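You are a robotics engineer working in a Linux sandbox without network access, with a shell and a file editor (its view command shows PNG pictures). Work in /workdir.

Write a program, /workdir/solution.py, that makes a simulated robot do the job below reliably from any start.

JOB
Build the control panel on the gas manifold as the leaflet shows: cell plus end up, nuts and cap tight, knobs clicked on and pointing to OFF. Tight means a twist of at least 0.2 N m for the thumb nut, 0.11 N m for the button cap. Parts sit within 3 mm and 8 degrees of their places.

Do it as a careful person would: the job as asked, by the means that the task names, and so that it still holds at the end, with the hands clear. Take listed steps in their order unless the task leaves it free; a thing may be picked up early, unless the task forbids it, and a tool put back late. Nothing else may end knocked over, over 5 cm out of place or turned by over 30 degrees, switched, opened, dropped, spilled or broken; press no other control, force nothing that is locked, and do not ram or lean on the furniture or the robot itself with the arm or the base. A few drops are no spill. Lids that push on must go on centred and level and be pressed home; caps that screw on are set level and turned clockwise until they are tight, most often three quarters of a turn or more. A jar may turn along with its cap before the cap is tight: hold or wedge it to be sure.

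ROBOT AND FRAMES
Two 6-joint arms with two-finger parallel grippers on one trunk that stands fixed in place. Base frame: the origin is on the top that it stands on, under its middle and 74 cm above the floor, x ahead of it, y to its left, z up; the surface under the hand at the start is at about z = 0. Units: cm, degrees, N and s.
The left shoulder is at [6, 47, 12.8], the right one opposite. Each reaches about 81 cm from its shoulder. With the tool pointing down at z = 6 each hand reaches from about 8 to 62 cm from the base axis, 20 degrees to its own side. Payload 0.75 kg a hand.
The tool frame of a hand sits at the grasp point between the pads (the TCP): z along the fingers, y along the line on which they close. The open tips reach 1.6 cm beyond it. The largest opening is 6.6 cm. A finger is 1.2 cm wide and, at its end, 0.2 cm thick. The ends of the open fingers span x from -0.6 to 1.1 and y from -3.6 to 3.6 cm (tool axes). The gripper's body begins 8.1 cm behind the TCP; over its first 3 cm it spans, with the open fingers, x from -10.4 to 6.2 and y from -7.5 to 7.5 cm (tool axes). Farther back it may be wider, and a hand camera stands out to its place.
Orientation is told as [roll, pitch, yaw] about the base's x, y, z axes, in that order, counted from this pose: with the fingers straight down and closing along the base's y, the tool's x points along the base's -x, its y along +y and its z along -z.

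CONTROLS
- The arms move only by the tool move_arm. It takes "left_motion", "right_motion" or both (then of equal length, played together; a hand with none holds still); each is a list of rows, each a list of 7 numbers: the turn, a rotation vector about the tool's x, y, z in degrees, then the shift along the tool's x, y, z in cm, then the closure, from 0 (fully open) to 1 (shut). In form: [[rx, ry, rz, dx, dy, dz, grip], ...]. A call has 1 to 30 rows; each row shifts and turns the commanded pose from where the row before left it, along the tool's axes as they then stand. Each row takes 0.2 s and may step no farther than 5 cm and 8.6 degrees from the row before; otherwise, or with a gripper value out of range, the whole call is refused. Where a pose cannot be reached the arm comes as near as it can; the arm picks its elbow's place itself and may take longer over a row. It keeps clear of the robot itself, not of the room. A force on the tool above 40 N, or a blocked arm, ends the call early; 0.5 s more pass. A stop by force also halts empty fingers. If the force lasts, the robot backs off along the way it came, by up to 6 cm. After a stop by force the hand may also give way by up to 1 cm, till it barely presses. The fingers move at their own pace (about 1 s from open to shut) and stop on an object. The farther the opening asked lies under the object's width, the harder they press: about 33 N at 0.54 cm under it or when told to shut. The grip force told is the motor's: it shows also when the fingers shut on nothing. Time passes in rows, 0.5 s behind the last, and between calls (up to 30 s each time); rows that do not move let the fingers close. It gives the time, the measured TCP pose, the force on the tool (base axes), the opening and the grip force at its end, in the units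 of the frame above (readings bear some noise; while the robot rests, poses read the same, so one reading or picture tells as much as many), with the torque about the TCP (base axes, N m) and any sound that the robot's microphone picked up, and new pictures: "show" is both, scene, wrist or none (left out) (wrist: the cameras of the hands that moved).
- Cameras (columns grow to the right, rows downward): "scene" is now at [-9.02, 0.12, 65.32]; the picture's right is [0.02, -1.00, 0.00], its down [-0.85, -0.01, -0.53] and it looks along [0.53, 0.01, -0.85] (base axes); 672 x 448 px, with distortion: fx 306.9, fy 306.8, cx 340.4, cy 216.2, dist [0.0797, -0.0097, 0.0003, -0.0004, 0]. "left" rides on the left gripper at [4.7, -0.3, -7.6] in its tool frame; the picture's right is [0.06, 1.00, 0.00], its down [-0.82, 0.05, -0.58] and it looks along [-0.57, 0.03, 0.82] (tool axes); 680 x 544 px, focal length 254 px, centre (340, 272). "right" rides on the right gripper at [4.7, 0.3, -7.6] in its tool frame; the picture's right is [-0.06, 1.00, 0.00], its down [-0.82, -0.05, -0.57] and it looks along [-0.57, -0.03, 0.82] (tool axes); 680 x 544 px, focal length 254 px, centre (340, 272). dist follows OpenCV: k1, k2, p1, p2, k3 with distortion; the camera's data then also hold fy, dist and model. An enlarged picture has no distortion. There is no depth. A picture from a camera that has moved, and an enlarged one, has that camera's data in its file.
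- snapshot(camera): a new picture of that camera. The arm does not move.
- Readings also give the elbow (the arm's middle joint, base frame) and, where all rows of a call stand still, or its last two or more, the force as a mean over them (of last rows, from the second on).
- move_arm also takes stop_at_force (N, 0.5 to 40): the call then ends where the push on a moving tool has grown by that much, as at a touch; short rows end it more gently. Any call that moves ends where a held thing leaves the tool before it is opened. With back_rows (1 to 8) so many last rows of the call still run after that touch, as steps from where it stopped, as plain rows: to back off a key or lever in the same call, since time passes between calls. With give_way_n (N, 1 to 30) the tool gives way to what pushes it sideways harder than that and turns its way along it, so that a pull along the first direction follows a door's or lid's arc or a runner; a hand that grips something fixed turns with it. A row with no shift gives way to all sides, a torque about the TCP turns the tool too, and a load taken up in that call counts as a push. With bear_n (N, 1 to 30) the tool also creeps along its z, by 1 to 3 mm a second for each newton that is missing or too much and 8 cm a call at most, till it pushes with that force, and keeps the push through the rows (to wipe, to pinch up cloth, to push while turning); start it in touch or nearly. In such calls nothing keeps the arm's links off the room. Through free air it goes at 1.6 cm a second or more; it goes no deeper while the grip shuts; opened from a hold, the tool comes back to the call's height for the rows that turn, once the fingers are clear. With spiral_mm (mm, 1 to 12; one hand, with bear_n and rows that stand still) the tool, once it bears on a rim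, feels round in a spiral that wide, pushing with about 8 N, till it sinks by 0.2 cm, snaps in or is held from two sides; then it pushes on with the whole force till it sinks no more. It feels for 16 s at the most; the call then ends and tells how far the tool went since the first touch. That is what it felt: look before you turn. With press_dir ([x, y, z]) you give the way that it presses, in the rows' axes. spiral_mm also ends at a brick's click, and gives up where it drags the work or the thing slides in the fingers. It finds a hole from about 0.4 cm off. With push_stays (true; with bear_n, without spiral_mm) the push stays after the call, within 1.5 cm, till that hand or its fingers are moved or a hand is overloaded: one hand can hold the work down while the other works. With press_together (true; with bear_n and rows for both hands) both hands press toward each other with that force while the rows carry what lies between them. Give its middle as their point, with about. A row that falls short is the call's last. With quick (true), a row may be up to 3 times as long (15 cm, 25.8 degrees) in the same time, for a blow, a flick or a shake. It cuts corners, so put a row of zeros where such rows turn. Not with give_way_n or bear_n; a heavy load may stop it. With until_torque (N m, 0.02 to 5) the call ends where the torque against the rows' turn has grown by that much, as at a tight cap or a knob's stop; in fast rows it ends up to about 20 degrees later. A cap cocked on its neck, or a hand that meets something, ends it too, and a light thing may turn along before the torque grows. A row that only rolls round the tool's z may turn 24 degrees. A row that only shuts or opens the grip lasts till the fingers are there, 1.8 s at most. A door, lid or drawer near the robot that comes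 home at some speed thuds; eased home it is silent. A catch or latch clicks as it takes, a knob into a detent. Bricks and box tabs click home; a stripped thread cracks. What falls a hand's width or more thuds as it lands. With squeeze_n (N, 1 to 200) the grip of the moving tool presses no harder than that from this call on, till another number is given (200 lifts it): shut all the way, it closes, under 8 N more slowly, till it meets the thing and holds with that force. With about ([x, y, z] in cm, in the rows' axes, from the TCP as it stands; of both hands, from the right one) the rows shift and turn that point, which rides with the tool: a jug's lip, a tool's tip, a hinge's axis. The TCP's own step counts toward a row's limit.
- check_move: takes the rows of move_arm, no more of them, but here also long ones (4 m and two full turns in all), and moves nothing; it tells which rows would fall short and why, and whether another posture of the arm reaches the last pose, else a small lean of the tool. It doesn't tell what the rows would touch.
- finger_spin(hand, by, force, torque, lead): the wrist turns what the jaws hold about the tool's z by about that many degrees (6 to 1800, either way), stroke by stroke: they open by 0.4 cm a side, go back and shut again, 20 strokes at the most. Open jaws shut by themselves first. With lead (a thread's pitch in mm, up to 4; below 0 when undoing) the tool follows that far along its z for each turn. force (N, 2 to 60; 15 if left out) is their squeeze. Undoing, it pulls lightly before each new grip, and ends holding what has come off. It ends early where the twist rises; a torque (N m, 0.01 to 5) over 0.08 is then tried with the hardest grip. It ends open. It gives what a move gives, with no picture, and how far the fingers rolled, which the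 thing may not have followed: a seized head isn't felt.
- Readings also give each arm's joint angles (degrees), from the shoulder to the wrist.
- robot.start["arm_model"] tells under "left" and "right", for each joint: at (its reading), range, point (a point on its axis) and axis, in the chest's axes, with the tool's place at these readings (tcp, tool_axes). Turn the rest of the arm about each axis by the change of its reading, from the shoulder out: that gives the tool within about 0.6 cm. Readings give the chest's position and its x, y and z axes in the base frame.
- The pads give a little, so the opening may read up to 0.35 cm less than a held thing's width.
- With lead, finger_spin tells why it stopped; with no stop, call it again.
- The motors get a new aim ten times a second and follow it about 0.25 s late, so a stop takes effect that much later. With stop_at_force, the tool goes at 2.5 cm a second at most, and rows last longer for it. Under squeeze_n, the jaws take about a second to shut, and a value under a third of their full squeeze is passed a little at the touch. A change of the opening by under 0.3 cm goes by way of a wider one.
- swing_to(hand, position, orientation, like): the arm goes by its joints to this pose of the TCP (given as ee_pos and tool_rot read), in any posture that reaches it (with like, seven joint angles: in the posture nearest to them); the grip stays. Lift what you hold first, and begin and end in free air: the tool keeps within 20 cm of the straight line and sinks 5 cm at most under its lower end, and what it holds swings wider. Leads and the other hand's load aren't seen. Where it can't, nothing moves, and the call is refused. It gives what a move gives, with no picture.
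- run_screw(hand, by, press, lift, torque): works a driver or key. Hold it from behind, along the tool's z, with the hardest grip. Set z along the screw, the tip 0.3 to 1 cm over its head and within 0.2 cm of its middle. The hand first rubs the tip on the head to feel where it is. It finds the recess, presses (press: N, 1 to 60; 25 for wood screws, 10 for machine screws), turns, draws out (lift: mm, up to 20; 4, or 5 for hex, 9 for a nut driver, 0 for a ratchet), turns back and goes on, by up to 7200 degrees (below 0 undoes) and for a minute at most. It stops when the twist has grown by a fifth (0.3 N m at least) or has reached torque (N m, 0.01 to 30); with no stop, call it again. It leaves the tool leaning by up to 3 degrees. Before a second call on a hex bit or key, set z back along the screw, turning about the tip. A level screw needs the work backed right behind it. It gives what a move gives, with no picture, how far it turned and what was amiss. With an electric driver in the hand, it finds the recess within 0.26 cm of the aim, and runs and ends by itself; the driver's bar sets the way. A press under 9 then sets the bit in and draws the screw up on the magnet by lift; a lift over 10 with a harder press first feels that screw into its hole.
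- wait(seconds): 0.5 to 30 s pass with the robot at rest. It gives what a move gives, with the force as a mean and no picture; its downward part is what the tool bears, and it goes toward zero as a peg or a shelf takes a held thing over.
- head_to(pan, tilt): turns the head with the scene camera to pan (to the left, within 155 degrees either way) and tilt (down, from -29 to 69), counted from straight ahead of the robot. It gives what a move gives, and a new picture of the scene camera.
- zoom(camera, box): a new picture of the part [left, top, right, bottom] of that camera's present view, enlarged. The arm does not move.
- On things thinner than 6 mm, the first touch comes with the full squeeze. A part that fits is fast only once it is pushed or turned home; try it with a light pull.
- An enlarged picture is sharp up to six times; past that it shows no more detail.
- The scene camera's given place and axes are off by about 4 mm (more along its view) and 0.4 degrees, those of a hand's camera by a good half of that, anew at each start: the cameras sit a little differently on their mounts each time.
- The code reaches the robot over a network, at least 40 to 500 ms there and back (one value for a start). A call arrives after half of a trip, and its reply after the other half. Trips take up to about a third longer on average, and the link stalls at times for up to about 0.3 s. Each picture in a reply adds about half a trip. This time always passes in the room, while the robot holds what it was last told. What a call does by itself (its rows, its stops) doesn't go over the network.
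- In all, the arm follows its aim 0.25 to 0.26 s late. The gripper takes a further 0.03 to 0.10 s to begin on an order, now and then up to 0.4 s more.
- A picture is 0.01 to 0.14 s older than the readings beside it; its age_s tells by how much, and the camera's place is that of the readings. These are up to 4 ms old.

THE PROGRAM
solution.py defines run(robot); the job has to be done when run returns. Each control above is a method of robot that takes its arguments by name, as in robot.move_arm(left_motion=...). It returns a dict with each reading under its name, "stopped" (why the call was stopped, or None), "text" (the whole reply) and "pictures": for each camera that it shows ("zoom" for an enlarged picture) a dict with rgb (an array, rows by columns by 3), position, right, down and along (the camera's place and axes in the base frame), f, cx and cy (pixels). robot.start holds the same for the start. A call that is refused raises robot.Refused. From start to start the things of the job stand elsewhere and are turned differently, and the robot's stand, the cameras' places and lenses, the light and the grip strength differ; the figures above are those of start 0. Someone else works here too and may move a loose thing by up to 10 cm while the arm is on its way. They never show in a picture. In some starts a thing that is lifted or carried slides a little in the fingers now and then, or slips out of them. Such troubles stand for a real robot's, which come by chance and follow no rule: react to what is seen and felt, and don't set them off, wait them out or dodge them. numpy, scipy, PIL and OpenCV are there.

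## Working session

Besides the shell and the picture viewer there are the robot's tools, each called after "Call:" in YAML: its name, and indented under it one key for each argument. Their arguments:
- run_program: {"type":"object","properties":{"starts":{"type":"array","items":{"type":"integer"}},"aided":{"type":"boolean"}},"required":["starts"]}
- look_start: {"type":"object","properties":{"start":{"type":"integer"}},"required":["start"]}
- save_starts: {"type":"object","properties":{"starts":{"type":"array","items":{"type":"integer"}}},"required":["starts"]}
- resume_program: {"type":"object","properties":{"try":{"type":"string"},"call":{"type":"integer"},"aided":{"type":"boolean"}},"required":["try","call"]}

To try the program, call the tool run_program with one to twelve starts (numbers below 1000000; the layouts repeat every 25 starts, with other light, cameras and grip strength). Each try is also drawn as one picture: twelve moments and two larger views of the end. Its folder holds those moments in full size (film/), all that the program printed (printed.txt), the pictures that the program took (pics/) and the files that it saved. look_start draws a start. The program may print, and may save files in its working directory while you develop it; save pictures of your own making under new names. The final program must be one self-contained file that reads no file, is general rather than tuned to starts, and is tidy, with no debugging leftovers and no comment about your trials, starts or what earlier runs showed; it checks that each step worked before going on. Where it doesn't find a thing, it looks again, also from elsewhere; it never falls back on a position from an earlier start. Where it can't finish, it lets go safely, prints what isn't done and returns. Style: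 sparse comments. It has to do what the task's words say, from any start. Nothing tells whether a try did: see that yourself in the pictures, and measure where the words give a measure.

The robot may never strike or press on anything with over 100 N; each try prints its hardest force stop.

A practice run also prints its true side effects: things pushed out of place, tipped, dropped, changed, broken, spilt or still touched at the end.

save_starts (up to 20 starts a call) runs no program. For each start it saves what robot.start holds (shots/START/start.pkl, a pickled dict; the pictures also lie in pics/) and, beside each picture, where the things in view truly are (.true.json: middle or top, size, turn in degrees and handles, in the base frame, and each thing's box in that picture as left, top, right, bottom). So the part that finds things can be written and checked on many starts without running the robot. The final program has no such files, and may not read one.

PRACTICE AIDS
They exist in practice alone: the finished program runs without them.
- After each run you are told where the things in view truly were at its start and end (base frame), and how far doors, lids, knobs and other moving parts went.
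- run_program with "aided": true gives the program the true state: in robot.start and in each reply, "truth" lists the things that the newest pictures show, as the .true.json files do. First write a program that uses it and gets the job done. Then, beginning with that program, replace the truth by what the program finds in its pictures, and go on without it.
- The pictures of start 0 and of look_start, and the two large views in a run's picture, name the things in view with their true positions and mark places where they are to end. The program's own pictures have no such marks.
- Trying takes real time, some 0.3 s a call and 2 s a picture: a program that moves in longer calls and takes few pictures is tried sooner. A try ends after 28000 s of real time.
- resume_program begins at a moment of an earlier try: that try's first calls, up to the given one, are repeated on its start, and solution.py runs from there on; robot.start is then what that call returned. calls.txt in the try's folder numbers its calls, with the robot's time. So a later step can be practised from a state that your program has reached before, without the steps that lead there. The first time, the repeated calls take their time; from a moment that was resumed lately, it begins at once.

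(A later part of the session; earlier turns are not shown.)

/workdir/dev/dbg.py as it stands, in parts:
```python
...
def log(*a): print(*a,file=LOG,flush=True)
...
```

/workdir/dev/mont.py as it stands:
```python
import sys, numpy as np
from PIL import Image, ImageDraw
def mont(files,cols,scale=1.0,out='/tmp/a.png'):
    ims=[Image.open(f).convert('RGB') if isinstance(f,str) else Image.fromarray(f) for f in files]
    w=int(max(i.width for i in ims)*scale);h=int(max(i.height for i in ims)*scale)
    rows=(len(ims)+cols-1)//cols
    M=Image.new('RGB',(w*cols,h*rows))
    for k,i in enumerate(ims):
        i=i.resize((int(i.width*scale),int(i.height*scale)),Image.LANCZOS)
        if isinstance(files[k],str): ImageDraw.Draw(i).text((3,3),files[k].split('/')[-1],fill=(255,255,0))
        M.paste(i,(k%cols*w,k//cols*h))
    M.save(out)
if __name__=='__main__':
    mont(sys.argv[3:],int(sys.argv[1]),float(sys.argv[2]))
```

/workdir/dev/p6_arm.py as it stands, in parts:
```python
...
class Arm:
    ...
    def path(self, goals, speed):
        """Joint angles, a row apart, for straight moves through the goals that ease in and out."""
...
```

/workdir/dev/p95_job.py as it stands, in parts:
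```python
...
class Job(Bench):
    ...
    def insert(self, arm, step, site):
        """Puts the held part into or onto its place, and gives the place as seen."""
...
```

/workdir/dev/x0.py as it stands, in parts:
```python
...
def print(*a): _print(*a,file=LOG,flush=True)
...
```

Call:
run_program:
  starts: [0,1,2,3,4,5,6,7,8,9,10,11]

```text
start 0: the program ran to its end; ended at 1646 s after 794 calls; force stops 0; side effects: cp nut1 is still touched; picture: runs/018_start0/film.png
truly, at the start (base frame, cm): panel fascia middle [14.6, -3.3, 0.9], turned -97.0 degrees; gas valve middle [29.7, -10.2, 2.6], turned 29.0 degrees; dial ring middle [48.1, -1.5, 0.6], turned -49.0 degrees; gas valve middle [45.7, -28.6, 2.6], turned -113.0 degrees; dial ring middle [28.7, 38.8, 0.6], turned 140.0 degrees; gas valve middle [48.4, -10.0, 2.6], turned -171.0 degrees; dial ring middle [59.1, 33.2, 0.6], turned -121.0 degrees; gas valve middle [42.1, -38.2, 2.6], turned -78.0 degrees; dial ring middle [17.1, 22.0, 0.6], turned 159.0 degrees; igniter cell middle [52.5, -39.4, 2.5], turned 121.0 degrees; valve knob middle [48.1, 19.9, 1.3], turned -12.0 degrees; valve knob middle [45.3, 45.2, 1.3], turned -44.0 degrees; valve knob middle [46.7, 33.0, 1.3], turned 67.0 degrees; valve knob middle [35.0, 26.2, 1.3], turned -170.0 degrees; thumb nut middle [48.4, -16.6, 0.9], turned 50.0 degrees; thumb nut middle [30.5, -44.3, 0.9], turned -135.0 degrees
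truly, at the end (base frame, cm): panel fascia middle [40.1, -0.2, 4.5], turned -90.0 degrees; gas valve middle [40.9, 6.7, 4.7], turned -92.0 degrees; dial ring middle [48.1, -1.5, 0.6], turned -49.0 degrees; gas valve middle [40.9, -0.1, 4.7], turned -90.0 degrees; dial ring middle [28.7, 38.8, 0.6], turned 140.0 degrees; gas valve middle [40.9, 13.5, 4.7], turned -90.0 degrees; dial ring middle [59.1, 33.2, 0.6], turned -121.0 degrees; gas valve middle [40.9, -6.9, 4.7], turned -90.0 degrees; dial ring middle [17.1, 22.0, 0.6], turned 159.0 degrees; igniter cell middle [52.5, -39.4, 2.5], turned 121.0 degrees; valve knob middle [48.1, 19.9, 1.3], turned -12.0 degrees; valve knob middle [45.3, 45.2, 1.3], turned -44.0 degrees; valve knob middle [46.7, 33.0, 1.3], turned 67.0 degrees; valve knob middle [35.0, 26.2, 1.3], turned -170.0 degrees; thumb nut middle [40.2, -18.9, 6.5], turned 45.0 degrees; thumb nut middle [40.1, -17.8, 8.8], turned -68.0 degrees
FAILED the thumb nut does not go in

start 1: the program ran to its end; ended at 328 s after 192 calls; force stops 0; side effects: none; picture: runs/018_start1/film.png
truly, at the start (base frame, cm): panel fascia middle [11.2, 14.5, 0.9], turned -84.0 degrees; gas valve middle [45.8, -12.5, 2.6], turned -96.0 degrees; dial ring middle [48.7, 38.7, 0.6], turned -172.0 degrees; gas valve middle [47.4, -37.0, 2.6], turned 30.0 degrees; dial ring middle [41.1, 39.9, 0.6], turned 180.0 degrees; gas valve middle [38.8, 2.8, 2.6], turned 31.0 degrees; dial ring middle [39.2, 48.2, 0.6], turned -28.0 degrees; gas valve middle [22.7, 5.2, 2.6], turned 177.0 degrees; dial ring middle [41.8, 28.7, 0.6], turned 117.0 degrees; igniter cell middle [46.7, 8.9, 2.5], turned 91.0 degrees; valve knob middle [20.5, 13.4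, 1.3], turned 55.0 degrees; valve knob middle [31.9, 37.2, 1.3], turned 122.0 degrees; valve knob middle [26.2, 48.2, 1.3], turned 118.0 degrees; valve knob middle [59.9, 37.8, 1.3], turned 39.0 degrees; thumb nut middle [13.3, -10.9, 0.9], turned -174.0 degrees; thumb nut middle [51.2, -29.2, 0.9], turned -163.0 degrees
truly, at the end (base frame, cm): panel fascia middle [11.2, 14.5, 0.9], turned -84.0 degrees; gas valve middle [35.9, 5.0, 4.7], turned -90.0 degrees; dial ring middle [48.7, 38.7, 0.6], turned -172.0 degrees; gas valve middle [35.9, -1.8, 4.7], turned -90.0 degrees; dial ring middle [41.1, 39.9, 0.6], turned 180.0 degrees; gas valve middle [38.8, 2.8, 2.6], turned 31.0 degrees; dial ring middle [39.2, 48.2, 0.6], turned -28.0 degrees; gas valve middle [36.0, 18.5, 4.7], turned -88.0 degrees; dial ring middle [41.8, 28.7, 0.6], turned 117.0 degrees; igniter cell middle [46.7, 8.9, 2.5], turned 91.0 degrees; valve knob middle [20.5, 13.4, 1.3], turned 55.0 degrees; valve knob middle [31.9, 37.2, 1.3], turned 122.0 degrees; valve knob middle [26.2, 48.2, 1.3], turned 118.0 degrees; valve knob middle [59.9, 37.8, 1.3], turned 39.0 degrees; thumb nut middle [13.3, -10.9, 0.9], turned -174.0 degrees; thumb nut middle [51.2, -29.2, 0.9], turned -163.0 degrees
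FAILED no valve can be taken

start 2: the program ran to its end; ended at 1699 s after 820 calls; force stops 0; side effects: cp nut0 is still touched; picture: runs/018_start2/film.png
truly, at the start (base frame, cm): panel fascia middle [17.9, 4.8, 0.9], turned -90.0 degrees; gas valve middle [40.4, 11.3, 2.6], turned 53.0 degrees; dial ring middle [39.5, 26.1, 0.6], turned -177.0 degrees; gas valve middle [6.5, -29.3, 2.6], turned -166.0 degrees; dial ring middle [19.0, 43.7, 0.6], turned 134.0 degrees; gas valve middle [24.6, -15.1, 2.6], turned 45.0 degrees; dial ring middle [3.3, 24.9, 0.6], turned 11.0 degrees; gas valve middle [8.4, -16.1, 2.6], turned 171.0 degrees; dial ring middle [44.1, 35.3, 0.6], turned 57.0 degrees; igniter cell middle [32.6, -27.8, 2.5], turned 88.0 degrees; valve knob middle [9.4, 16.2, 1.3], turned 158.0 degrees; valve knob middle [21.9, 52.3, 1.3], turned -128.0 degrees; valve knob middle [32.7, 33.8, 1.3], turned 83.0 degrees; valve knob middle [24.7, 18.1, 1.3], turned -12.0 degrees; thumb nut middle [41.0, -5.8, 0.9], turned -71.0 degrees; thumb nut middle [30.2, -39.5, 0.9], turned 11.0 degrees
truly, at the end (base frame, cm): panel fascia middle [30.2, 4.7, 4.5], turned -90.0 degrees; gas valve middle [30.9, 4.9, 4.7], turned -90.0 degrees; dial ring middle [39.5, 26.1, 0.6], turned -177.0 degrees; gas valve middle [30.9, -1.9, 4.7], turned -90.0 degrees; dial ring middle [19.0, 43.7, 0.6], turned 134.0 degrees; gas valve middle [30.9, 11.7, 4.7], turned -90.0 degrees; dial ring middle [3.3, 24.9, 0.6], turned 11.0 degrees; gas valve middle [30.9, 18.5, 4.7], turned -90.0 degrees; dial ring middle [44.1, 35.3, 0.6], turned 57.0 degrees; igniter cell middle [32.6, -27.8, 2.5], turned 88.0 degrees; valve knob middle [9.4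, 16.2, 1.3], turned 158.0 degrees; valve knob middle [21.9, 52.3, 1.3], turned -128.0 degrees; valve knob middle [32.7, 33.8, 1.3], turned 83.0 degrees; valve knob middle [24.7, 18.1, 1.3], turned -12.0 degrees; thumb nut middle [30.7, -14.0, 8.8], turned -66.0 degrees; thumb nut middle [30.2, -13.9, 6.3], turned 43.0 degrees
FAILED the thumb nut does not go in

start 3: the program ran to its end; ended at 1568 s after 826 calls; force stops 0; side effects: cp nut1 is still touched; picture: runs/018_start3/film.png
truly, at the start (base frame, cm): panel fascia middle [16.7, -7.2, 0.9], turned -89.0 degrees; gas valve middle [7.1, -26.0, 2.6], turned 1.0 degrees; dial ring middle [40.0, 39.4, 0.6], turned 93.0 degrees; gas valve middle [49.6, -44.8, 2.6], turned -11.0 degrees; dial ring middle [26.4, 34.1, 0.6], turned 13.0 degrees; gas valve middle [34.1, -11.8, 2.6], turned 156.0 degrees; dial ring middle [45.5, 17.6, 0.6], turned -80.0 degrees; gas valve middle [29.7, -47.8, 2.6], turned 113.0 degrees; dial ring middle [12.5, 27.4, 0.6], turned 58.0 degrees; igniter cell middle [38.4, -9.0, 2.5], turned -6.0 degrees; valve knob middle [11.9, 19.8, 1.3], turned -45.0 degrees; valve knob middle [17.1, 37.4, 1.3], turned 161.0 degrees; valve knob middle [39.3, 31.0, 1.3], turned -169.0 degrees; valve knob middle [54.3, 26.5, 1.3], turned -3.0 degrees; thumb nut middle [38.6, -4.0, 0.9], turned 12.0 degrees; thumb nut middle [39.6, -16.0, 0.9], turned -115.0 degrees
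truly, at the end (base frame, cm): panel fascia middle [30.1, -5.1, 4.5], turned -90.0 degrees; gas valve middle [30.9, -5.1, 4.7], turned -91.0 degrees; dial ring middle [40.0, 39.4, 0.6], turned 93.0 degrees; gas valve middle [30.9, -11.9, 4.7], turned -90.0 degrees; dial ring middle [26.4, 34.1, 0.6], turned 13.0 degrees; gas valve middle [30.9, 8.5, 4.7], turned -90.0 degrees; dial ring middle [45.5, 17.6, 0.6], turned -80.0 degrees; gas valve middle [30.9, 1.7, 4.7], turned -90.0 degrees; dial ring middle [12.5, 27.4, 0.6], turned 58.0 degrees; igniter cell middle [38.4, -9.0, 2.5], turned -6.0 degrees; valve knob middle [11.9, 19.8, 1.3], turned -45.0 degrees; valve knob middle [17.1, 37.4, 1.3], turned 161.0 degrees; valve knob middle [39.3, 31.0, 1.3], turned -169.0 degrees; valve knob middle [54.3, 26.5, 1.3], turned -3.0 degrees; thumb nut middle [30.2, -23.9, 6.3], turned -27.0 degrees; thumb nut middle [30.6, -24.4, 9.1], turned -167.0 degrees
FAILED the thumb nut does not go in

start 4: the program ran to its end; ended at 424 s after 249 calls; force stops 0; side effects: none; picture: runs/018_start4/film.png
truly, at the start (base frame, cm): panel fascia middle [18.3, 2.9, 0.9], turned -73.0 degrees; gas valve middle [45.7, -37.0, 2.6], turned 91.0 degrees; dial ring middle [11.0, 29.0, 0.6], turned 61.0 degrees; gas valve middle [18.6, -31.8, 2.6], turned -140.0 degrees; dial ring middle [22.7, 44.6, 0.6], turned 9.0 degrees; gas valve middle [51.8, -35.8, 2.6], turned -1.0 degrees; dial ring middle [44.1, 25.8, 0.6], turned -89.0 degrees; gas valve middle [30.2, -41.8, 2.6], turned 170.0 degrees; dial ring middle [41.2, 47.3, 0.6], turned 171.0 degrees; igniter cell middle [55.6, -43.2, 2.5], turned 88.0 degrees; valve knob middle [47.1, 17.9, 1.3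], turned -38.0 degrees; valve knob middle [31.4, 25.7, 1.3], turned -72.0 degrees; valve knob middle [53.2, 43.0, 1.3], turned 115.0 degrees; valve knob middle [48.5, 11.1, 1.3], turned -2.0 degrees; thumb nut middle [48.8, -15.2, 0.9], turned 153.0 degrees; thumb nut middle [48.8, -4.1, 0.9], turned 177.0 degrees
truly, at the end (base frame, cm): panel fascia middle [18.3, 2.9, 0.9], turned -73.0 degrees; gas valve middle [41.0, 0.0, 4.7], turned -89.0 degrees; dial ring middle [11.0, 29.0, 0.6], turned 61.0 degrees; gas valve middle [40.9, -6.9, 4.7], turned -91.0 degrees; dial ring middle [22.7, 44.6, 0.6], turned 9.0 degrees; gas valve middle [41.0, 6.8, 4.7], turned -91.0 degrees; dial ring middle [44.1, 25.8, 0.6], turned -89.0 degrees; gas valve middle [28.0, 19.4, 1.9], turned -89.0 degrees; dial ring middle [41.2, 47.3, 0.6], turned 171.0 degrees; igniter cell middle [55.6, -43.2, 2.5], turned 88.0 degrees; valve knob middle [47.1, 17.9, 1.3], turned -38.0 degrees; valve knob middle [31.4, 25.7, 1.3], turned -72.0 degrees; valve knob middle [53.2, 43.0, 1.3], turned 115.0 degrees; valve knob middle [48.5, 11.1, 1.3], turned -2.0 degrees; thumb nut middle [48.8, -15.2, 0.9], turned 153.0 degrees; thumb nut middle [48.8, -4.1, 0.9], turned 177.0 degrees
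FAILED no valve is in sight

start 5: the program ran to its end; ended at 1546 s after 788 calls; force stops 0; side effects: cp nut0 is still touched; picture: runs/018_start5/film.png
truly, at the start (base frame, cm): panel fascia middle [20.8, -6.3, 0.9], turned -95.0 degrees; gas valve middle [21.0, -49.0, 1.2], turned 175.0 degrees; dial ring middle [8.2, 13.5, 0.6], turned 89.0 degrees; gas valve middle [39.3, -30.6, 2.6], turned 8.0 degrees; dial ring middle [35.1, 32.2, 0.6], turned -148.0 degrees; gas valve middle [45.2, -38.7, 2.6], turned 134.0 degrees; dial ring middle [25.6, 38.6, 0.6], turned -141.0 degrees; gas valve middle [54.5, -39.9, 2.6], turned -62.0 degrees; dial ring middle [49.5, 25.9, 0.6], turned 118.0 degrees; igniter cell middle [45.1, 4.3, 2.5], turned 133.0 degrees; valve knob middle [27.9, 27.6, 1.3], turned 179.0 degrees; valve knob middle [52.4, 34.0, 1.3], turned -5.0 degrees; valve knob middle [15.8, 25.7, 1.3], turned 81.0 degrees; valve knob middle [34.8, 23.6, 1.3], turned -152.0 degrees; thumb nut middle [15.7, -37.4, 0.9], turned -100.0 degrees; thumb nut middle [43.3, -6.0, 0.9], turned 129.0 degrees
truly, at the end (base frame, cm): panel fascia middle [35.2, -5.1, 4.5], turned -90.0 degrees; gas valve middle [35.9, 8.6, 4.7], turned -90.0 degrees; dial ring middle [8.2, 13.5, 0.6], turned 89.0 degrees; gas valve middle [35.9, -11.9, 4.7], turned -90.0 degrees; dial ring middle [35.1, 32.2, 0.6], turned -148.0 degrees; gas valve middle [35.9, 1.7, 4.7], turned -90.0 degrees; dial ring middle [25.6, 38.6, 0.6], turned -141.0 degrees; gas valve middle [35.9, -5.1, 4.7], turned -90.0 degrees; dial ring middle [49.5, 25.9, 0.6], turned 118.0 degrees; igniter cell middle [45.1, 4.3, 2.5], turned 133.0 degrees; valve knob middle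 [27.9, 27.6, 1.3], turned 179.0 degrees; valve knob middle [52.4, 34.0, 1.3], turned -5.0 degrees; valve knob middle [15.8, 25.7, 1.3], turned 81.0 degrees; valve knob middle [34.8, 23.6, 1.3], turned -152.0 degrees; thumb nut middle [35.5, -23.1, 8.9], turned -56.0 degrees; thumb nut middle [35.2, -23.9, 6.3], turned -130.0 degrees
FAILED the thumb nut does not go in

start 6: the program ran to its end; ended at 941 s after 409 calls; force stops 0; side effects: none; picture: runs/018_start6/film.png
truly, at the start (base frame, cm): panel fascia middle [25.8, 2.8, 0.9], turned -89.0 degrees; gas valve middle [6.4, -28.9, 2.6], turned 117.0 degrees; dial ring middle [13.1, 31.5, 0.6], turned 99.0 degrees; gas valve middle [43.6, -5.4, 2.6], turned 66.0 degrees; dial ring middle [42.5, 27.2, 0.6], turned -116.0 degrees; gas valve middle [35.9, -39.3, 2.6], turned -117.0 degrees; dial ring middle [44.5, 10.3, 0.6], turned 114.0 degrees; gas valve middle [24.5, -35.5, 1.9], turned -15.0 degrees; dial ring middle [30.8, 31.1, 0.6], turned 51.0 degrees; igniter cell middle [12.2, -6.8, 2.5], turned -146.0 degrees; valve knob middle [45.3, 35.8, 1.3], turned -109.0 degrees; valve knob middle [47.1, 49.0, 1.3], turned 105.0 degrees; valve knob middle [14.6, 22.8, 1.3], turned 126.0 degrees; valve knob middle [54.3, 39.5, 1.3], turned -111.0 degrees; thumb nut middle [51.4, -27.1, 0.9], turned 113.0 degrees; thumb nut middle [37.7, -21.3, 0.9], turned 33.0 degrees
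truly, at the end (base frame, cm): panel fascia middle [35.3, 4.8, 4.5], turned -90.0 degrees; gas valve middle [35.9, -1.9, 4.7], turned -89.0 degrees; dial ring middle [13.1, 31.5, 0.6], turned 99.0 degrees; gas valve middle [35.9, 18.5, 4.7], turned -89.0 degrees; dial ring middle [42.5, 27.2, 0.6], turned -116.0 degrees; gas valve middle [35.9, 4.9, 4.7], turned -89.0 degrees; dial ring middle [44.5, 10.3, 0.6], turned 114.0 degrees; gas valve middle [35.9, 11.7, 4.7], turned -90.0 degrees; dial ring middle [30.8, 31.1, 0.6], turned 51.0 degrees; igniter cell middle [12.2, -6.8, 2.5], turned -146.0 degrees; valve knob middle [45.3, 35.8, 1.3], turned -109.0 degrees; valve knob middle [47.1, 49.0, 1.3], turned 105.0 degrees; valve knob middle [14.6, 22.8, 1.3], turned 126.0 degrees; thumb nut middle [35.2, -13.9, 6.3], turned -7.0 degrees; thumb nut middle [35.2, 23.5, 6.8], turned -177.0 degrees; button cap middle [45.0, 2.3, 1.2], turned -20.0 degrees
FAILED the thumb nut is not where it was

start 7: the program ran to its end; ended at 1465 s after 713 calls; force stops 0; side effects: cp nut1 is still touched; picture: runs/018_start7/film.png
truly, at the start (base frame, cm): panel fascia middle [17.5, -1.4, 0.9], turned -82.0 degrees; gas valve middle [47.9, 0.5, 2.6], turned 115.0 degrees; dial ring middle [51.2, 47.9, 0.6], turned -135.0 degrees; gas valve middle [30.3, -5.4, 2.6], turned 11.0 degrees; dial ring middle [57.9, 21.9, 0.6], turned 40.0 degrees; gas valve middle [30.1, -41.8, 2.6], turned 136.0 degrees; dial ring middle [17.7, 26.8, 0.6], turned -134.0 degrees; gas valve middle [49.2, -18.4, 2.6], turned -85.0 degrees; dial ring middle [29.3, 21.0, 0.6], turned -115.0 degrees; igniter cell middle [36.0, 3.6, 2.5], turned 110.0 degrees; valve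 knob middle [36.0, 31.8, 1.3], turned 18.0 degrees; valve knob middle [19.4, 36.7, 1.3], turned 22.0 degrees; valve knob middle [51.2, 30.8, 1.3], turned -124.0 degrees; valve knob middle [28.1, 33.1, 1.3], turned -51.0 degrees; thumb nut middle [39.5, -43.2, 0.9], turned 70.0 degrees; thumb nut middle [28.7, -12.7, 0.9], turned -18.0 degrees
truly, at the end (base frame, cm): panel fascia middle [40.2, -0.1, 4.5], turned -90.0 degrees; gas valve middle [40.9, 13.5, 4.7], turned -90.0 degrees; dial ring middle [51.2, 47.9, 0.6], turned -135.0 degrees; gas valve middle [40.9, 6.8, 4.7], turned -90.0 degrees; dial ring middle [57.9, 21.9, 0.6], turned 40.0 degrees; gas valve middle [40.9, -6.9, 4.7], turned -90.0 degrees; dial ring middle [17.7, 26.8, 0.6], turned -134.0 degrees; gas valve middle [40.9, -0.1, 4.7], turned -90.0 degrees; dial ring middle [29.3, 21.0, 0.6], turned -115.0 degrees; igniter cell middle [36.0, 3.6, 2.5], turned 110.0 degrees; valve knob middle [36.0, 31.8, 1.3], turned 18.0 degrees; valve knob middle [19.4, 36.7, 1.3], turned 22.0 degrees; valve knob middle [51.2, 30.8, 1.3], turned -124.0 degrees; valve knob middle [28.1, 33.1, 1.3], turned -51.0 degrees; thumb nut middle [40.2, -18.9, 6.3], turned -59.0 degrees; thumb nut middle [39.5, -18.0, 8.1], turned 7.0 degrees
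FAILED the thumb nut does not go in

start 8: the program ran to its end; ended at 861 s after 356 calls; force stops 0; side effects: none; picture: runs/018_start8/film.png
truly, at the start (base frame, cm): panel fascia middle [27.9, -0.2, 0.9], turned -90.0 degrees; gas valve middle [17.4, -5.7, 2.6], turned -104.0 degrees; dial ring middle [19.3, 4.3, 0.6], turned 3.0 degrees; gas valve middle [49.0, -10.7, 2.6], turned 134.0 degrees; dial ring middle [34.5, 27.2, 0.6], turned 154.0 degrees; gas valve middle [11.9, -10.0, 2.6], turned 170.0 degrees; dial ring middle [19.9, 12.0, 0.6], turned 76.0 degrees; gas valve middle [21.7, -21.8, 1.2], turned 24.0 degrees; dial ring middle [42.9, 26.8, 0.6], turned -28.0 degrees; igniter cell middle [37.2, -41.6, 2.5], turned -19.0 degrees; valve knob middle [59.3, 35.2, 1.3], turned -46.0 degrees; valve knob middle [52.1, 34.9, 1.3], turned 76.0 degrees; valve knob middle [50.2, 16.9, 1.3], turned -12.0 degrees; valve knob middle [26.4, 31.5, 1.3], turned 123.0 degrees; thumb nut middle [34.8, -13.8, 0.9], turned -116.0 degrees; thumb nut middle [61.3, -25.1, 0.9], turned 168.0 degrees
truly, at the end (base frame, cm): panel fascia middle [40.1, -0.1, 4.5], turned -90.0 degrees; gas valve middle [40.9, 13.5, 4.7], turned -90.0 degrees; dial ring middle [19.3, 4.3, 0.6], turned 3.0 degrees; gas valve middle [40.9, -6.9, 4.7], turned -90.0 degrees; dial ring middle [34.5, 27.2, 0.6], turned 154.0 degrees; gas valve middle [40.9, 6.7, 4.7], turned -90.0 degrees; dial ring middle [19.9, 12.0, 0.6], turned 76.0 degrees; gas valve middle [40.9, -0.1, 4.7], turned -90.0 degrees; dial ring middle [42.9, 26.8, 0.6], turned -28.0 degrees; igniter cell middle [37.2, -41.6, 2.5], turned -19.0 degrees; valve knob middle [59.3, 35.2,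 1.3], turned -46.0 degrees; valve knob middle [52.1, 34.9, 1.3], turned 76.0 degrees; valve knob middle [50.2, 16.9, 1.3], turned -12.0 degrees; valve knob middle [26.4, 31.5, 1.3], turned 123.0 degrees; thumb nut middle [40.2, -18.9, 6.4], turned -41.0 degrees; button cap middle [43.8, -34.9, 1.2], turned 138.0 degrees
FAILED the thumb nut is not where it was

start 9: the program ran to its end; ended at 347 s after 213 calls; force stops 0; side effects: none; picture: runs/018_start9/film.png
truly, at the start (base frame, cm): panel fascia middle [14.0, -5.7, 0.9], turned 91.0 degrees; gas valve middle [23.8, -21.0, 2.6], turned 18.0 degrees; dial ring middle [29.9, 18.6, 0.6], turned 133.0 degrees; gas valve middle [55.6, -35.5, 2.6], turned -96.0 degrees; dial ring middle [31.8, 35.3, 0.6], turned -107.0 degrees; gas valve middle [47.6, -11.6, 2.6], turned -70.0 degrees; dial ring middle [62.9, 37.1, 0.6], turned -109.0 degrees; gas valve middle [55.8, -40.4, 2.6], turned 85.0 degrees; dial ring middle [48.3, 25.4, 0.6], turned 67.0 degrees; igniter cell middle [49.3, -16.9, 2.5], turned -11.0 degrees; valve knob middle [50.7, 1.0, 1.3], turned 85.0 degrees; valve knob middle [47.2, 7.7, 1.3], turned -165.0 degrees; valve knob middle [37.5, 24.8, 1.3], turned -4.0 degrees; valve knob middle [43.9, 43.1, 1.3], turned 120.0 degrees; thumb nut middle [28.4, -1.7, 0.9], turned -16.0 degrees; thumb nut middle [27.7, -10.9, 0.9], turned 142.0 degrees
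truly, at the end (base frame, cm): panel fascia middle [14.0, -5.7, 0.9], turned 91.0 degrees; gas valve middle [19.3, -18.8, 1.2], turned 50.0 degrees; dial ring middle [29.9, 18.6, 0.6], turned 133.0 degrees; gas valve middle [40.9, 6.8, 4.7], turned -90.0 degrees; dial ring middle [31.8, 35.3, 0.6], turned -107.0 degrees; gas valve middle [40.9, -0.1, 4.7], turned -91.0 degrees; dial ring middle [62.9, 37.1, 0.6], turned -109.0 degrees; gas valve middle [40.9, -6.8, 4.7], turned -90.0 degrees; dial ring middle [48.3, 25.4, 0.6], turned 67.0 degrees; igniter cell middle [49.3, -16.9, 2.5], turned -11.0 degrees; valve knob middle [50.7, 1.0, 1.3], turned 85.0 degrees; valve knob middle [47.2, 7.7, 1.3], turned -165.0 degrees; valve knob middle [37.5, 24.8, 1.3], turned -4.0 degrees; valve knob middle [43.9, 43.1, 1.3], turned 120.0 degrees; thumb nut middle [28.4, -1.7, 0.9], turned -16.0 degrees; thumb nut middle [27.7, -10.9, 0.9], turned 142.0 degrees
FAILED no valve can be taken

start 10: the program ran to its end; ended at 1734 s after 786 calls; force stops 0; side effects: cp nut1 is still touched; picture: runs/018_start10/film.png
truly, at the start (base frame, cm): panel fascia middle [23.8, 1.9, 0.9], turned -86.0 degrees; gas valve middle [32.5, -41.0, 2.6], turned -165.0 degrees; dial ring middle [16.6, 33.7, 0.6], turned 95.0 degrees; gas valve middle [22.5, -39.1, 2.6], turned 175.0 degrees; dial ring middle [43.8, 32.3, 0.6], turned -89.0 degrees; gas valve middle [15.0, -19.3, 2.6], turned -67.0 degrees; dial ring middle [46.9, 1.4, 0.6], turned 172.0 degrees; gas valve middle [37.8, -40.2, 2.6], turned -78.0 degrees; dial ring middle [24.7, 27.4, 0.6], turned -130.0 degrees; igniter cell middle [34.0, -18.8, 2.5], turned 26.0 degrees; valve knob middle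 [49.0, 19.0, 1.3], turned 124.0 degrees; valve knob middle [29.4, 38.9, 1.3], turned -165.0 degrees; valve knob middle [50.8, 42.4, 1.3], turned -22.0 degrees; valve knob middle [56.9, 30.1, 1.3], turned 120.0 degrees; thumb nut middle [47.9, -12.4, 0.9], turned 90.0 degrees; thumb nut middle [48.3, -34.2, 0.9], turned 151.0 degrees
truly, at the end (base frame, cm): panel fascia middle [40.2, -0.1, 4.5], turned -90.0 degrees; gas valve middle [40.9, 6.7, 4.7], turned -90.0 degrees; dial ring middle [16.6, 33.7, 0.6], turned 95.0 degrees; gas valve middle [40.9, -0.1, 4.7], turned -90.0 degrees; dial ring middle [43.8, 32.3, 0.6], turned -89.0 degrees; gas valve middle [40.9, 13.5, 4.7], turned -90.0 degrees; dial ring middle [46.9, 1.4, 0.6], turned 172.0 degrees; gas valve middle [40.9, -6.9, 4.7], turned -90.0 degrees; dial ring middle [24.7, 27.4, 0.6], turned -130.0 degrees; igniter cell middle [34.0, -18.8, 2.5], turned 26.0 degrees; valve knob middle [49.0, 19.0, 1.3], turned 124.0 degrees; valve knob middle [29.4, 38.9, 1.3], turned -165.0 degrees; valve knob middle [50.8, 42.4, 1.3], turned -22.0 degrees; valve knob middle [56.9, 30.1, 1.3], turned 120.0 degrees; thumb nut middle [40.2, -18.9, 6.3], turned -19.0 degrees; thumb nut middle [40.2, -18.4, 9.3], turned 158.0 degrees
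FAILED the thumb nut does not go in

start 11: the program ran to its end; ended at 1091 s after 473 calls; force stops 0; side effects: cp bezel2 is still touched; picture: runs/018_start11/film.png
truly, at the start (base frame, cm): panel fascia middle [22.6, 5.5, 0.9], turned -86.0 degrees; gas valve middle [11.6, -2.2, 2.6], turned -135.0 degrees; dial ring middle [36.4, 30.9, 0.6], turned 168.0 degrees; gas valve middle [9.4, -10.6, 2.6], turned -15.0 degrees; dial ring middle [31.3, 38.8, 0.6], turned 25.0 degrees; gas valve middle [45.2, -36.7, 2.6], turned -151.0 degrees; dial ring middle [44.8, 36.9, 0.6], turned -154.0 degrees; gas valve middle [43.0, -11.2, 2.6], turned 106.0 degrees; dial ring middle [10.5, 32.5, 0.6], turned 59.0 degrees; igniter cell middle [7.3, -29.1, 2.5], turned -86.0 degrees; valve knob middle [18.0, 34.1, 1.3], turned 162.0 degrees; valve knob middle [57.7, 37.6, 1.3], turned 6.0 degrees; valve knob middle [43.2, 19.7, 1.3], turned 114.0 degrees; valve knob middle [25.8, 46.2, 1.3], turned -11.0 degrees; thumb nut middle [40.4, -18.0, 0.9], turned 47.0 degrees; thumb nut middle [33.0, -39.3, 0.9], turned -96.0 degrees
truly, at the end (base frame, cm): panel fascia middle [35.1, 4.7, 4.5], turned -90.0 degrees; gas valve middle [35.8, 18.6, 4.7], turned -89.0 degrees; dial ring middle [35.2, 5.0, 6.0], turned 18.0 degrees; gas valve middle [35.9, 5.0, 4.7], turned -90.0 degrees; dial ring middle [35.1, 11.8, 6.0], turned -98.0 degrees; dial ring middle [32.8, 1.4, 7.8], turned 149.0 degrees; gas valve middle [35.8, 11.8, 4.7], turned -90.0 degrees; dial ring middle [35.1, 18.6, 6.0], turned 88.0 degrees; igniter cell middle [7.3, -29.1, 2.5], turned -86.0 degrees; valve knob middle [18.0, 34.1, 1.3], turned 162.0 degrees; valve knob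 middle [57.7, 37.6, 1.3], turned 6.0 degrees; valve knob middle [43.2, 19.7, 1.3], turned 114.0 degrees; valve knob middle [25.8, 46.2, 1.3], turned -11.0 degrees; thumb nut middle [35.2, 23.5, 6.3], turned 130.0 degrees; thumb nut middle [35.2, -13.9, 6.3], turned -158.0 degrees; button cap middle [16.2, -29.6, 1.2], turned 123.0 degrees
FAILED row 4 steps farther than a row can; nothing moved
```

```bash
cd /workdir/runs
for s in 0 1 2 3 4 5 6 7 8 9 10 11; do echo "== $s"; grep -E "TROUBLE|heard|stopped" 018_start$s/log.txt | grep -v "it sank" | cut -c1-170 | awk '{$1=$1};1' | head -5; done
```

```text
== 0
call 264 finger_spin {'by': 1800, 'torque': 0.28, 'lead': 1.0} {'stopped': 'the grip shut on nothing', 'fingers rolled': 680.0, 'strokes': 5}
call 265 finger_spin {'by': 1800, 'torque': 0.28, 'lead': 1.0} {'stopped': 'the jaws are shut, and hold nothing', 'fingers rolled': 0.0, 'strokes': 0}
599.0 TROUBLE the thumb nut does not get tight
734.4 TROUBLE the thumb nut does not go in
854.0 TROUBLE the thumb nut does not go in
== 1
238.9 TROUBLE no valve can be taken
247.2 TROUBLE no valve can be taken
247.2 TROUBLE no valve can be taken
247.2 TROUBLE no valve can be taken
247.2 TROUBLE no valve can be taken
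== 2
613.8 TROUBLE the thumb nut does not get tight
732.2 TROUBLE the thumb nut does not go in
870.9 TROUBLE the thumb nut does not go in
1002.9 TROUBLE the thumb nut does not go in
1138.4 TROUBLE the thumb nut does not go in
== 3
624.4 TROUBLE the thumb nut does not get tight
734.5 TROUBLE the thumb nut does not go in
842.6 TROUBLE the thumb nut does not go in
960.2 TROUBLE the thumb nut does not go in
1087.1 TROUBLE the thumb nut does not go in
== 4
call 53 move_arm {} {'stopped': 'stopped in row 8 (right hand): the held thing left the tool; the commanded pose is now the measured one', 'stopped in row 8 (right
117.1 TROUBLE stopped in row 8 (right hand): the held thing left the tool; the commanded pose is now the measured one
346.3 TROUBLE the valve is not where it was
355.8 TROUBLE no valve is in sight
355.8 TROUBLE no valve is in sight
== 5
627.1 TROUBLE the thumb nut does not get tight
765.7 TROUBLE the thumb nut does not go in
882.9 TROUBLE the thumb nut does not go in
1013.6 TROUBLE the thumb nut does not go in
1149.0 TROUBLE the thumb nut does not go in
== 6
419.7 TROUBLE the grip missed the thumb nut
call 280 finger_spin {'by': 1800, 'torque': 0.28, 'lead': 1.0} {'stopped': 'the twist at the wrist rose to the torque asked for', 'fingers rolled': 324.0, 'strokes
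call 335 finger_spin {'by': 1800, 'torque': 0.28, 'lead': 1.0} {'stopped': 'the grip shut on nothing', 'fingers rolled': 105.0, 'strokes': 3}
call 336 finger_spin {'by': 1800, 'torque': 0.28, 'lead': 1.0} {'stopped': 'the jaws are shut, and hold nothing', 'fingers rolled': 0.0, 'strokes': 0}
call 337 finger_spin {'by': 1800, 'torque': 0.28, 'lead': 1.0} {'stopped': 'the jaws are shut, and hold nothing', 'fingers rolled': 0.0, 'strokes': 0}
== 7
679.3 TROUBLE the thumb nut does not get tight
776.4 TROUBLE the thumb nut does not go in
903.6 TROUBLE the thumb nut does not go in
942.9 TROUBLE the thumb nut is not where it was
1039.6 TROUBLE the thumb nut does not go in
== 8
267.3 TROUBLE no valve can be taken
291.0 TROUBLE no valve can be taken
313.8 TROUBLE no valve can be taken
744.7 TROUBLE the thumb nut does not get tight
767.9 TROUBLE the thumb nut is not where it was
== 9
call 161 move_arm {} {'stopped': 'stopped in row 9 (left hand): the held thing left the tool; the commanded pose is now the measured one', 'stopped in row 9 (left
257.9 TROUBLE stopped in row 9 (left hand): the held thing left the tool; the commanded pose is now the measured one
267.1 TROUBLE no valve can be taken
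267.1 TROUBLE no valve can be taken
267.1 TROUBLE no valve can be taken
== 10
664.4 TROUBLE the thumb nut does not get tight
766.8 TROUBLE the thumb nut does not go in
895.1 TROUBLE the thumb nut does not go in
1014.1 TROUBLE the thumb nut does not go in
1154.5 TROUBLE the thumb nut does not go in
== 11
193.6 TROUBLE no free way
193.6 TROUBLE no free way
193.6 TROUBLE no free way
call 286 finger_spin {'by': 1800, 'torque': 0.28, 'lead': 1.0} {'stopped': 'the twist at the wrist rose to the torque asked for', 'fingers rolled': 257.0, 'strokes
call 342 finger_spin {'by': 1800, 'torque': 0.28, 'lead': 1.0} {'stopped': 'the twist at the wrist rose to the torque asked for', 'fingers rolled': 417.0, 'strokes
```

```bash
cd /workdir/runs && for s in 0 2 3 5 6 7 8 10 11; do echo "== $s"; grep -E "spun|fitted thumb" 018_start$s/log.txt | cut -c1-110| awk '{$1=$1};1' | head -7; done
```

```text
== 0
526.6 spun 680.0 False 2.83 []
529.1 spun 0.0 False 2.77 []
599.0 spun 650.0 False 6.55 []
== 2
489.9 spun 680.0 False 6.6 []
551.6 spun 540.0 False 6.57 []
613.8 spun 900.0 False 3.75 []
== 3
490.2 spun 1040.0 False 3.94 []
555.2 spun 720.0 False 6.6 []
624.4 spun 360.0 False 6.56 []
== 5
482.0 spun 860.0 False 6.6 []
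562.5 spun 499.0 False 6.6 []
627.1 spun 940.0 False 3.76 []
== 6
547.4 spun 1050.0 False 6.57 []
626.8 spun 900.0 False 6.59 []
665.1 spun 324.0 True 3.67 []
667.1 #062 fitted thumb nut 0.78 [-0.04 0.07 0.14 0.6 0.26 0.07]
799.9 spun 105.0 False 0.0 []
802.0 spun 0.0 False 0.0 []
804.3 spun 0.0 False 0.0 []
== 7
541.8 spun 1060.0 False 3.74 []
610.1 spun 720.0 False 6.59 []
679.3 spun 540.0 False 6.59 []
== 8
598.5 spun 680.0 False 6.57 []
669.2 spun 900.0 False 5.74 []
744.7 spun 361.0 False 6.6 []
== 10
508.8 spun 700.0 False 6.6 []
590.4 spun 448.0 False 6.6 []
664.4 spun 810.0 False 6.6 []
== 11
521.5 spun 1050.0 False 3.74 []
590.6 spun 900.0 False 5.74 []
637.2 spun 257.0 True 5.74 []
639.1 #062 fitted thumb nut 0.77 [-0.08 -0.07 0.19 -0.22 0.81 -0.05]
777.8 spun 1060.0 False 3.76 []
839.8 spun 900.0 False 3.76 []
910.4 spun 417.0 True 6.6 []
```

```bash
cd /workdir/runs && for s in 0 3 6 10; do echo "== $s"; grep -E "finger_spin|inserted thumb" 018_start$s/log.txt | sed "s/finger_spin {[^}]*}//" | cut -c1-200| awk '{$1=$1};1' | head -6; done; grep -E "PLAN thumb" 018_start{0,3,6,10}/log.txt | head -1;  sed -n 1,3p 018_start0/calls.txt; python3 - <<'E'
import glob,re
for s in (0,6):
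    L=open(f'/workdir/runs/018_start{s}/log.txt').read().split('\n')
    i=[k for k,l in enumerate(L) if 'shut on nothing' in l][0]
    print('\n'.join(l[:150] for l in L[i-9:i]))
E
```

```text
== 0
469.2 inserted thumb nut [-0.07 -0.06 0.47 -0.7 1.99 0.85] []
call 264 {'stopped': 'the grip shut on nothing', 'fingers rolled': 680.0, 'strokes': 5}
call 265 {'stopped': 'the jaws are shut, and hold nothing', 'fingers rolled': 0.0, 'strokes': 0}
call 266 {'fingers rolled': 650.0, 'strokes': 5}
671.7 inserted thumb nut [ 0.38 -0.09 1.89 -1.73 1.95 0.37] []
702.0 inserted thumb nut [-0.23 0.15 1.94 0.28 2.46 0.99] []
== 3
423.7 inserted thumb nut [-0.04 -0.09 0.57 -1.16 0.87 0.34] []
call 280 {'fingers rolled': 1040.0, 'strokes': 7}
call 281 {'fingers rolled': 720.0, 'strokes': 5}
call 282 {'fingers rolled': 360.0, 'strokes': 5}
685.3 inserted thumb nut [ 0.01 0.64 1.62 -0.84 2.26 -0.5 ] []
712.5 inserted thumb nut [ 0.01 -0.34 1.62 -0.91 1.74 0.09] []
== 6
469.1 inserted thumb nut [-0.03 -0.03 0.54 -1.96 1.83 -0.1 ] []
call 278 {'fingers rolled': 1050.0, 'strokes': 7}
call 279 {'fingers rolled': 900.0, 'strokes': 6}
call 280 {'stopped': 'the twist at the wrist rose to the torque asked for', 'fingers rolled': 324.0, 'strokes': 4}
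747.4 inserted thumb nut [-0.01 -0.05 0.74 1.96 -0.52 0.47] []
call 335 {'stopped': 'the grip shut on nothing', 'fingers rolled': 105.0, 'strokes': 3}
== 10
445.2 inserted thumb nut [-0.07 -0.12 0.6 -1.34 1.65 -0.27] []
call 256 {'fingers rolled': 700.0, 'strokes': 5}
call 257 {'fingers rolled': 448.0, 'strokes': 5}
call 258 {'fingers rolled': 810.0, 'strokes': 6}
718.6 inserted thumb nut [-0.6 0.72 1.64 -0.47 2.24 -0.45] []
741.8 inserted thumb nut [ 0.07 -0.85 1.63 -1.01 2.08 -0.49] []
018_start0/log.txt: 428.6     PLAN thumb nut right [ 48.55 -16.26   0.85] 1.0 -> [ 40.4  -18.31   5.38] 14 cost 0.1 lean 0 0
1 1.5 s swing_to
2 5.4 s move_arm
3 6.5 s swing_to
 452.2 #054 hand 0.89 [-0.02 -0.02  0.13  0.27  2.2  -0.08] 2.33
 452.2 #055 site 0.87 [ 0.02 -0.09 -0.04 -0.09 -0.05  0.12]
 456.4 #056 hand 0.9 [-0.06  0.01  0.06 -0.31 -0.81  0.09] 2.33
 461.0     lowered [-0.12  0.14  1.28  0.77 -0.49  0.46] [ 0.1 -0.8 12.9] 3
 461.0 #057 hand 0.81 [ 0.01  0.   -0.01 -0.16  0.24  0.05] 2.33
       call 258 move_arm {'bear_n': 6, 'spiral_mm': 3} {'stopped': 'stopped in row 2 (right hand): it sank and bears again, or is held from two sides;
 469.2     lowered [-0.   -0.01  0.45  0.82 -0.28  0.75] [-6.8 -3.7  9.8] 3
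 469.2 #058 hand 0.78 [ 0.08 -0.01 -0.03  0.13  2.73 -0.07] 2.31
 469.2     inserted thumb nut [-0.07 -0.06  0.47 -0.7   1.99  0.85] []
 724.7     grip [ 0.05  0.13 -0.07] 2.31 25.7 [ 0.4 -1.1  1.1]
 726.2 #070 hand 0.83 [-0.03 -0.03  0.08  0.19  0.33  1.72] 2.31
 732.6 #071 hand 0.81 [-0.05 -0.01  0.03  0.05 -1.37  0.41] 2.31
 732.6 #072 site 0.93 [-0.06  0.03 -0.13  0.2  -0.06 -0.19]
 736.0 #073 hand 0.78 [-0.01  0.03 -0.04 -0.11 -0.93 -1.09] 2.31
 747.4     lowered [ 0.01 -0.07  0.8  -0.08 -0.24  0.06] [-0.5  1.3  6.7] 7
 747.4 #074 hand 0.78 [-0.05  0.02  0.04 -0.06 -1.68 -0.65] 2.31
 747.4 #075 hand 0.8 [ 0.    0.   -0.01 -0.02 -0.24 -0.2 ] 2.31
 747.4     inserted thumb nut [-0.01 -0.05  0.74  1.96 -0.52  0.47] []
```

```bash
cd /workdir/runs && f(){ grep -B$3 -m1 "$2" 018_start$1/log.txt | grep -v "^ck" | cut -c1-175 | awk '{$1=$1};1'; echo; }; f 4 "not where it was" 8; grep LOOSE 018_start4/log.txt | tail -1 | cut -c1-300; f 6 "grip missed" 3; f 11 "no free way" 2; grep -A2 -m1 "no free way" 018_start11/log.txt | cut -c1-200; tail -12 018_start11/log.txt | grep -E "line|inserted|lowered" | cut -c1-120; grep -E "PLAN valve" 018_start{5,6,8}/log.txt | grep -v " 1.0 ->" | cut -c1-160; grep -h LOOSE 018_start{1,9}/log.txt | cut -c1-400 | uniq | cut -c1-330 | sed -n '2p;$p'
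```

```text
308.7 PLAN valve right [ 37.57 -43.07 0.97] -0.0 -> [24.9 18.9 0. ] None cost 8.8 lean 38 52
314.6 #033 look valve 1.52 [-0.14 -0.24 -0.15 0. 0. -0.37]
318.4 #034 look valve 1.44 [-0.03 -0.01 -0.02 -0. 0. 0.01]
324.8 grip [ 0.14 0.03 -0.14] 3.71 32.6 [ 0.3 -1. 4.2]
326.2 #035 hand 0.74 [ 0.14 0.01 0. -1.06 4.48 -0.71] 3.71
334.2 #036 hand 0.87 [-0.03 -0.04 -0.03 1.35 -3.41 0.65] 3.71
342.6 lowered [ 0.39 0.26 -0.05 0.8 -1.27 -0.27] [-0.7 -2.1 5.1] 7
346.3 #037 look valve 0.28 [ 0.51 -0.86 0.35 -0. 0. -1.9 ]
346.3 TROUBLE the valve is not where it was

   LOOSE [('fascia', 18, 3, 1.0), ('nut', 49, -15, 1.9), ('nut', 49, -4, 1.9), ('cap', 64, -29, 1.8), ('knob', 47, 18, 1.8), ('knob', 31, 26, 1.8), ('knob', 48, 11, 1.8), ('knob', 53, 43, 1.7), ('ring', 11, 29, 1.6), ('cell', 55, -43, 1.6), ('ring', 23, 45, 1.6), ('ring', 41, 47, 1.6), ('ring', 44, 
405.7 #051 look thumb nut 1.73 [ 0. 0.17 0. -0. -0. 0.01]
409.3 #052 look thumb nut 1.72 [-0.14 -0.08 0.26 -0. 0. 4.54]
419.7 grip [-0.05 0.09 0.56] 1.34 25.7 [ 0.3 -1.7 0.5]
419.7 TROUBLE the grip missed the thumb nut

193.6 PLAN valve right [ 43.94 -10.66 2.6 ] 1.0 -> [35.45 5.22 2.1 ] 1 cost 2.6 lean 15 15
193.6 TROUBLE no free way

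 193.6     TROUBLE no free way
   LOOSE [('fascia', 23, 6, 0.9), ('nut', 34, -39, 1.9), ('nut', 41, -18, 1.9), ('knob', 26, 46, 1.9), ('knob', 57, 38, 1.9), ('knob', 18, 34, 1.8), ('knob', 43, 20, 1.8), ('cap', 17, -29, 1.8), ('rin
 193.6 #019 scene
  File "solution.py", line 1599, in g
018_start5/log.txt: 238.6     PLAN valve right [ 20.5  -50.01   1.12] 0.0 -> [ 9.1 -9.5  0. ] None cost 8.7 lean 37 53
018_start6/log.txt: 272.3     PLAN valve right [ 24.65 -35.73   1.12] -0.0 -> [ 12.9  -23.5    1.12] None cost 10.2 lean 0 0
018_start6/log.txt: 311.4     PLAN valve left [ 13.52 -21.02   1.12] 0.0 -> [34.95 11.93  2.1 ] 0 cost 5.0 lean 52 37
018_start8/log.txt: 322.4     PLAN valve right [ 21.2  -21.33   1.12] -0.0 -> [16.3 -5.5  0. ] None cost 12.2 lean 38 53
   LOOSE [('fascia', 11, 14, 0.9), ('nut', 51, -30, 1.9), ('nut', 13, -11, 1.9), ('knob', 60, 37, 1.9), ('knob', 26, 48, 1.9), ('knob', 31, 37, 1.8), ('knob', 20, 13, 1.8), ('cap', 26, -41, 1.8), ('cell', 47, 8, 1.7), ('ring', 41, 40, 1.6), ('ring', 39, 48, 1.5), ('ring', 41, 28, 1.5), ('valve', 39, 2, 1.5), ('ring', 48, 38, 1.5
   LOOSE [('fascia', 15, -6, 0.9), ('nut', 28, -11, 1.9), ('nut', 29, -2, 1.9), ('cap', 43, -42, 1.8), ('knob', 37, 25, 1.8), ('knob', 43, 43, 1.8), ('knob', 51, 2, 1.7), ('knob', 47, 8, 1.7), ('ring', 30, 19, 1.6), ('ring', 48, 26, 1.6), ('ring', 32, 35, 1.6), ('cell', 50, -16, 1.6), ('ring', 62, 38, 1.5), ('valve', 19, -19, 1.
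```

```bash
cd /workdir/runs && python3 - <<'E'
import sys; sys.path.insert(0,'/workdir/dev')
from mont import mont
from PIL import Image
import numpy as np,glob,re
def last_scene(s,k=0):
    n=re.findall(r'#(\d+) scene',open(f'018_start{s}/log.txt').read())[k]; return f'018_start{s}/n{n}.jpg'
a=np.array(Image.open(last_scene(1)))[130:330,190:490]; b=np.array(Image.open(last_scene(9)))[230:430,300:600]
up=lambda x:np.array(Image.fromarray(x).resize((680,453),Image.LANCZOS))
mont([up(a),up(b),'018_start4/n036.jpg','018_start4/n037.jpg','018_start6/n052.jpg',last_scene(11)],3,.65)
E
```

```text
(no output)
```

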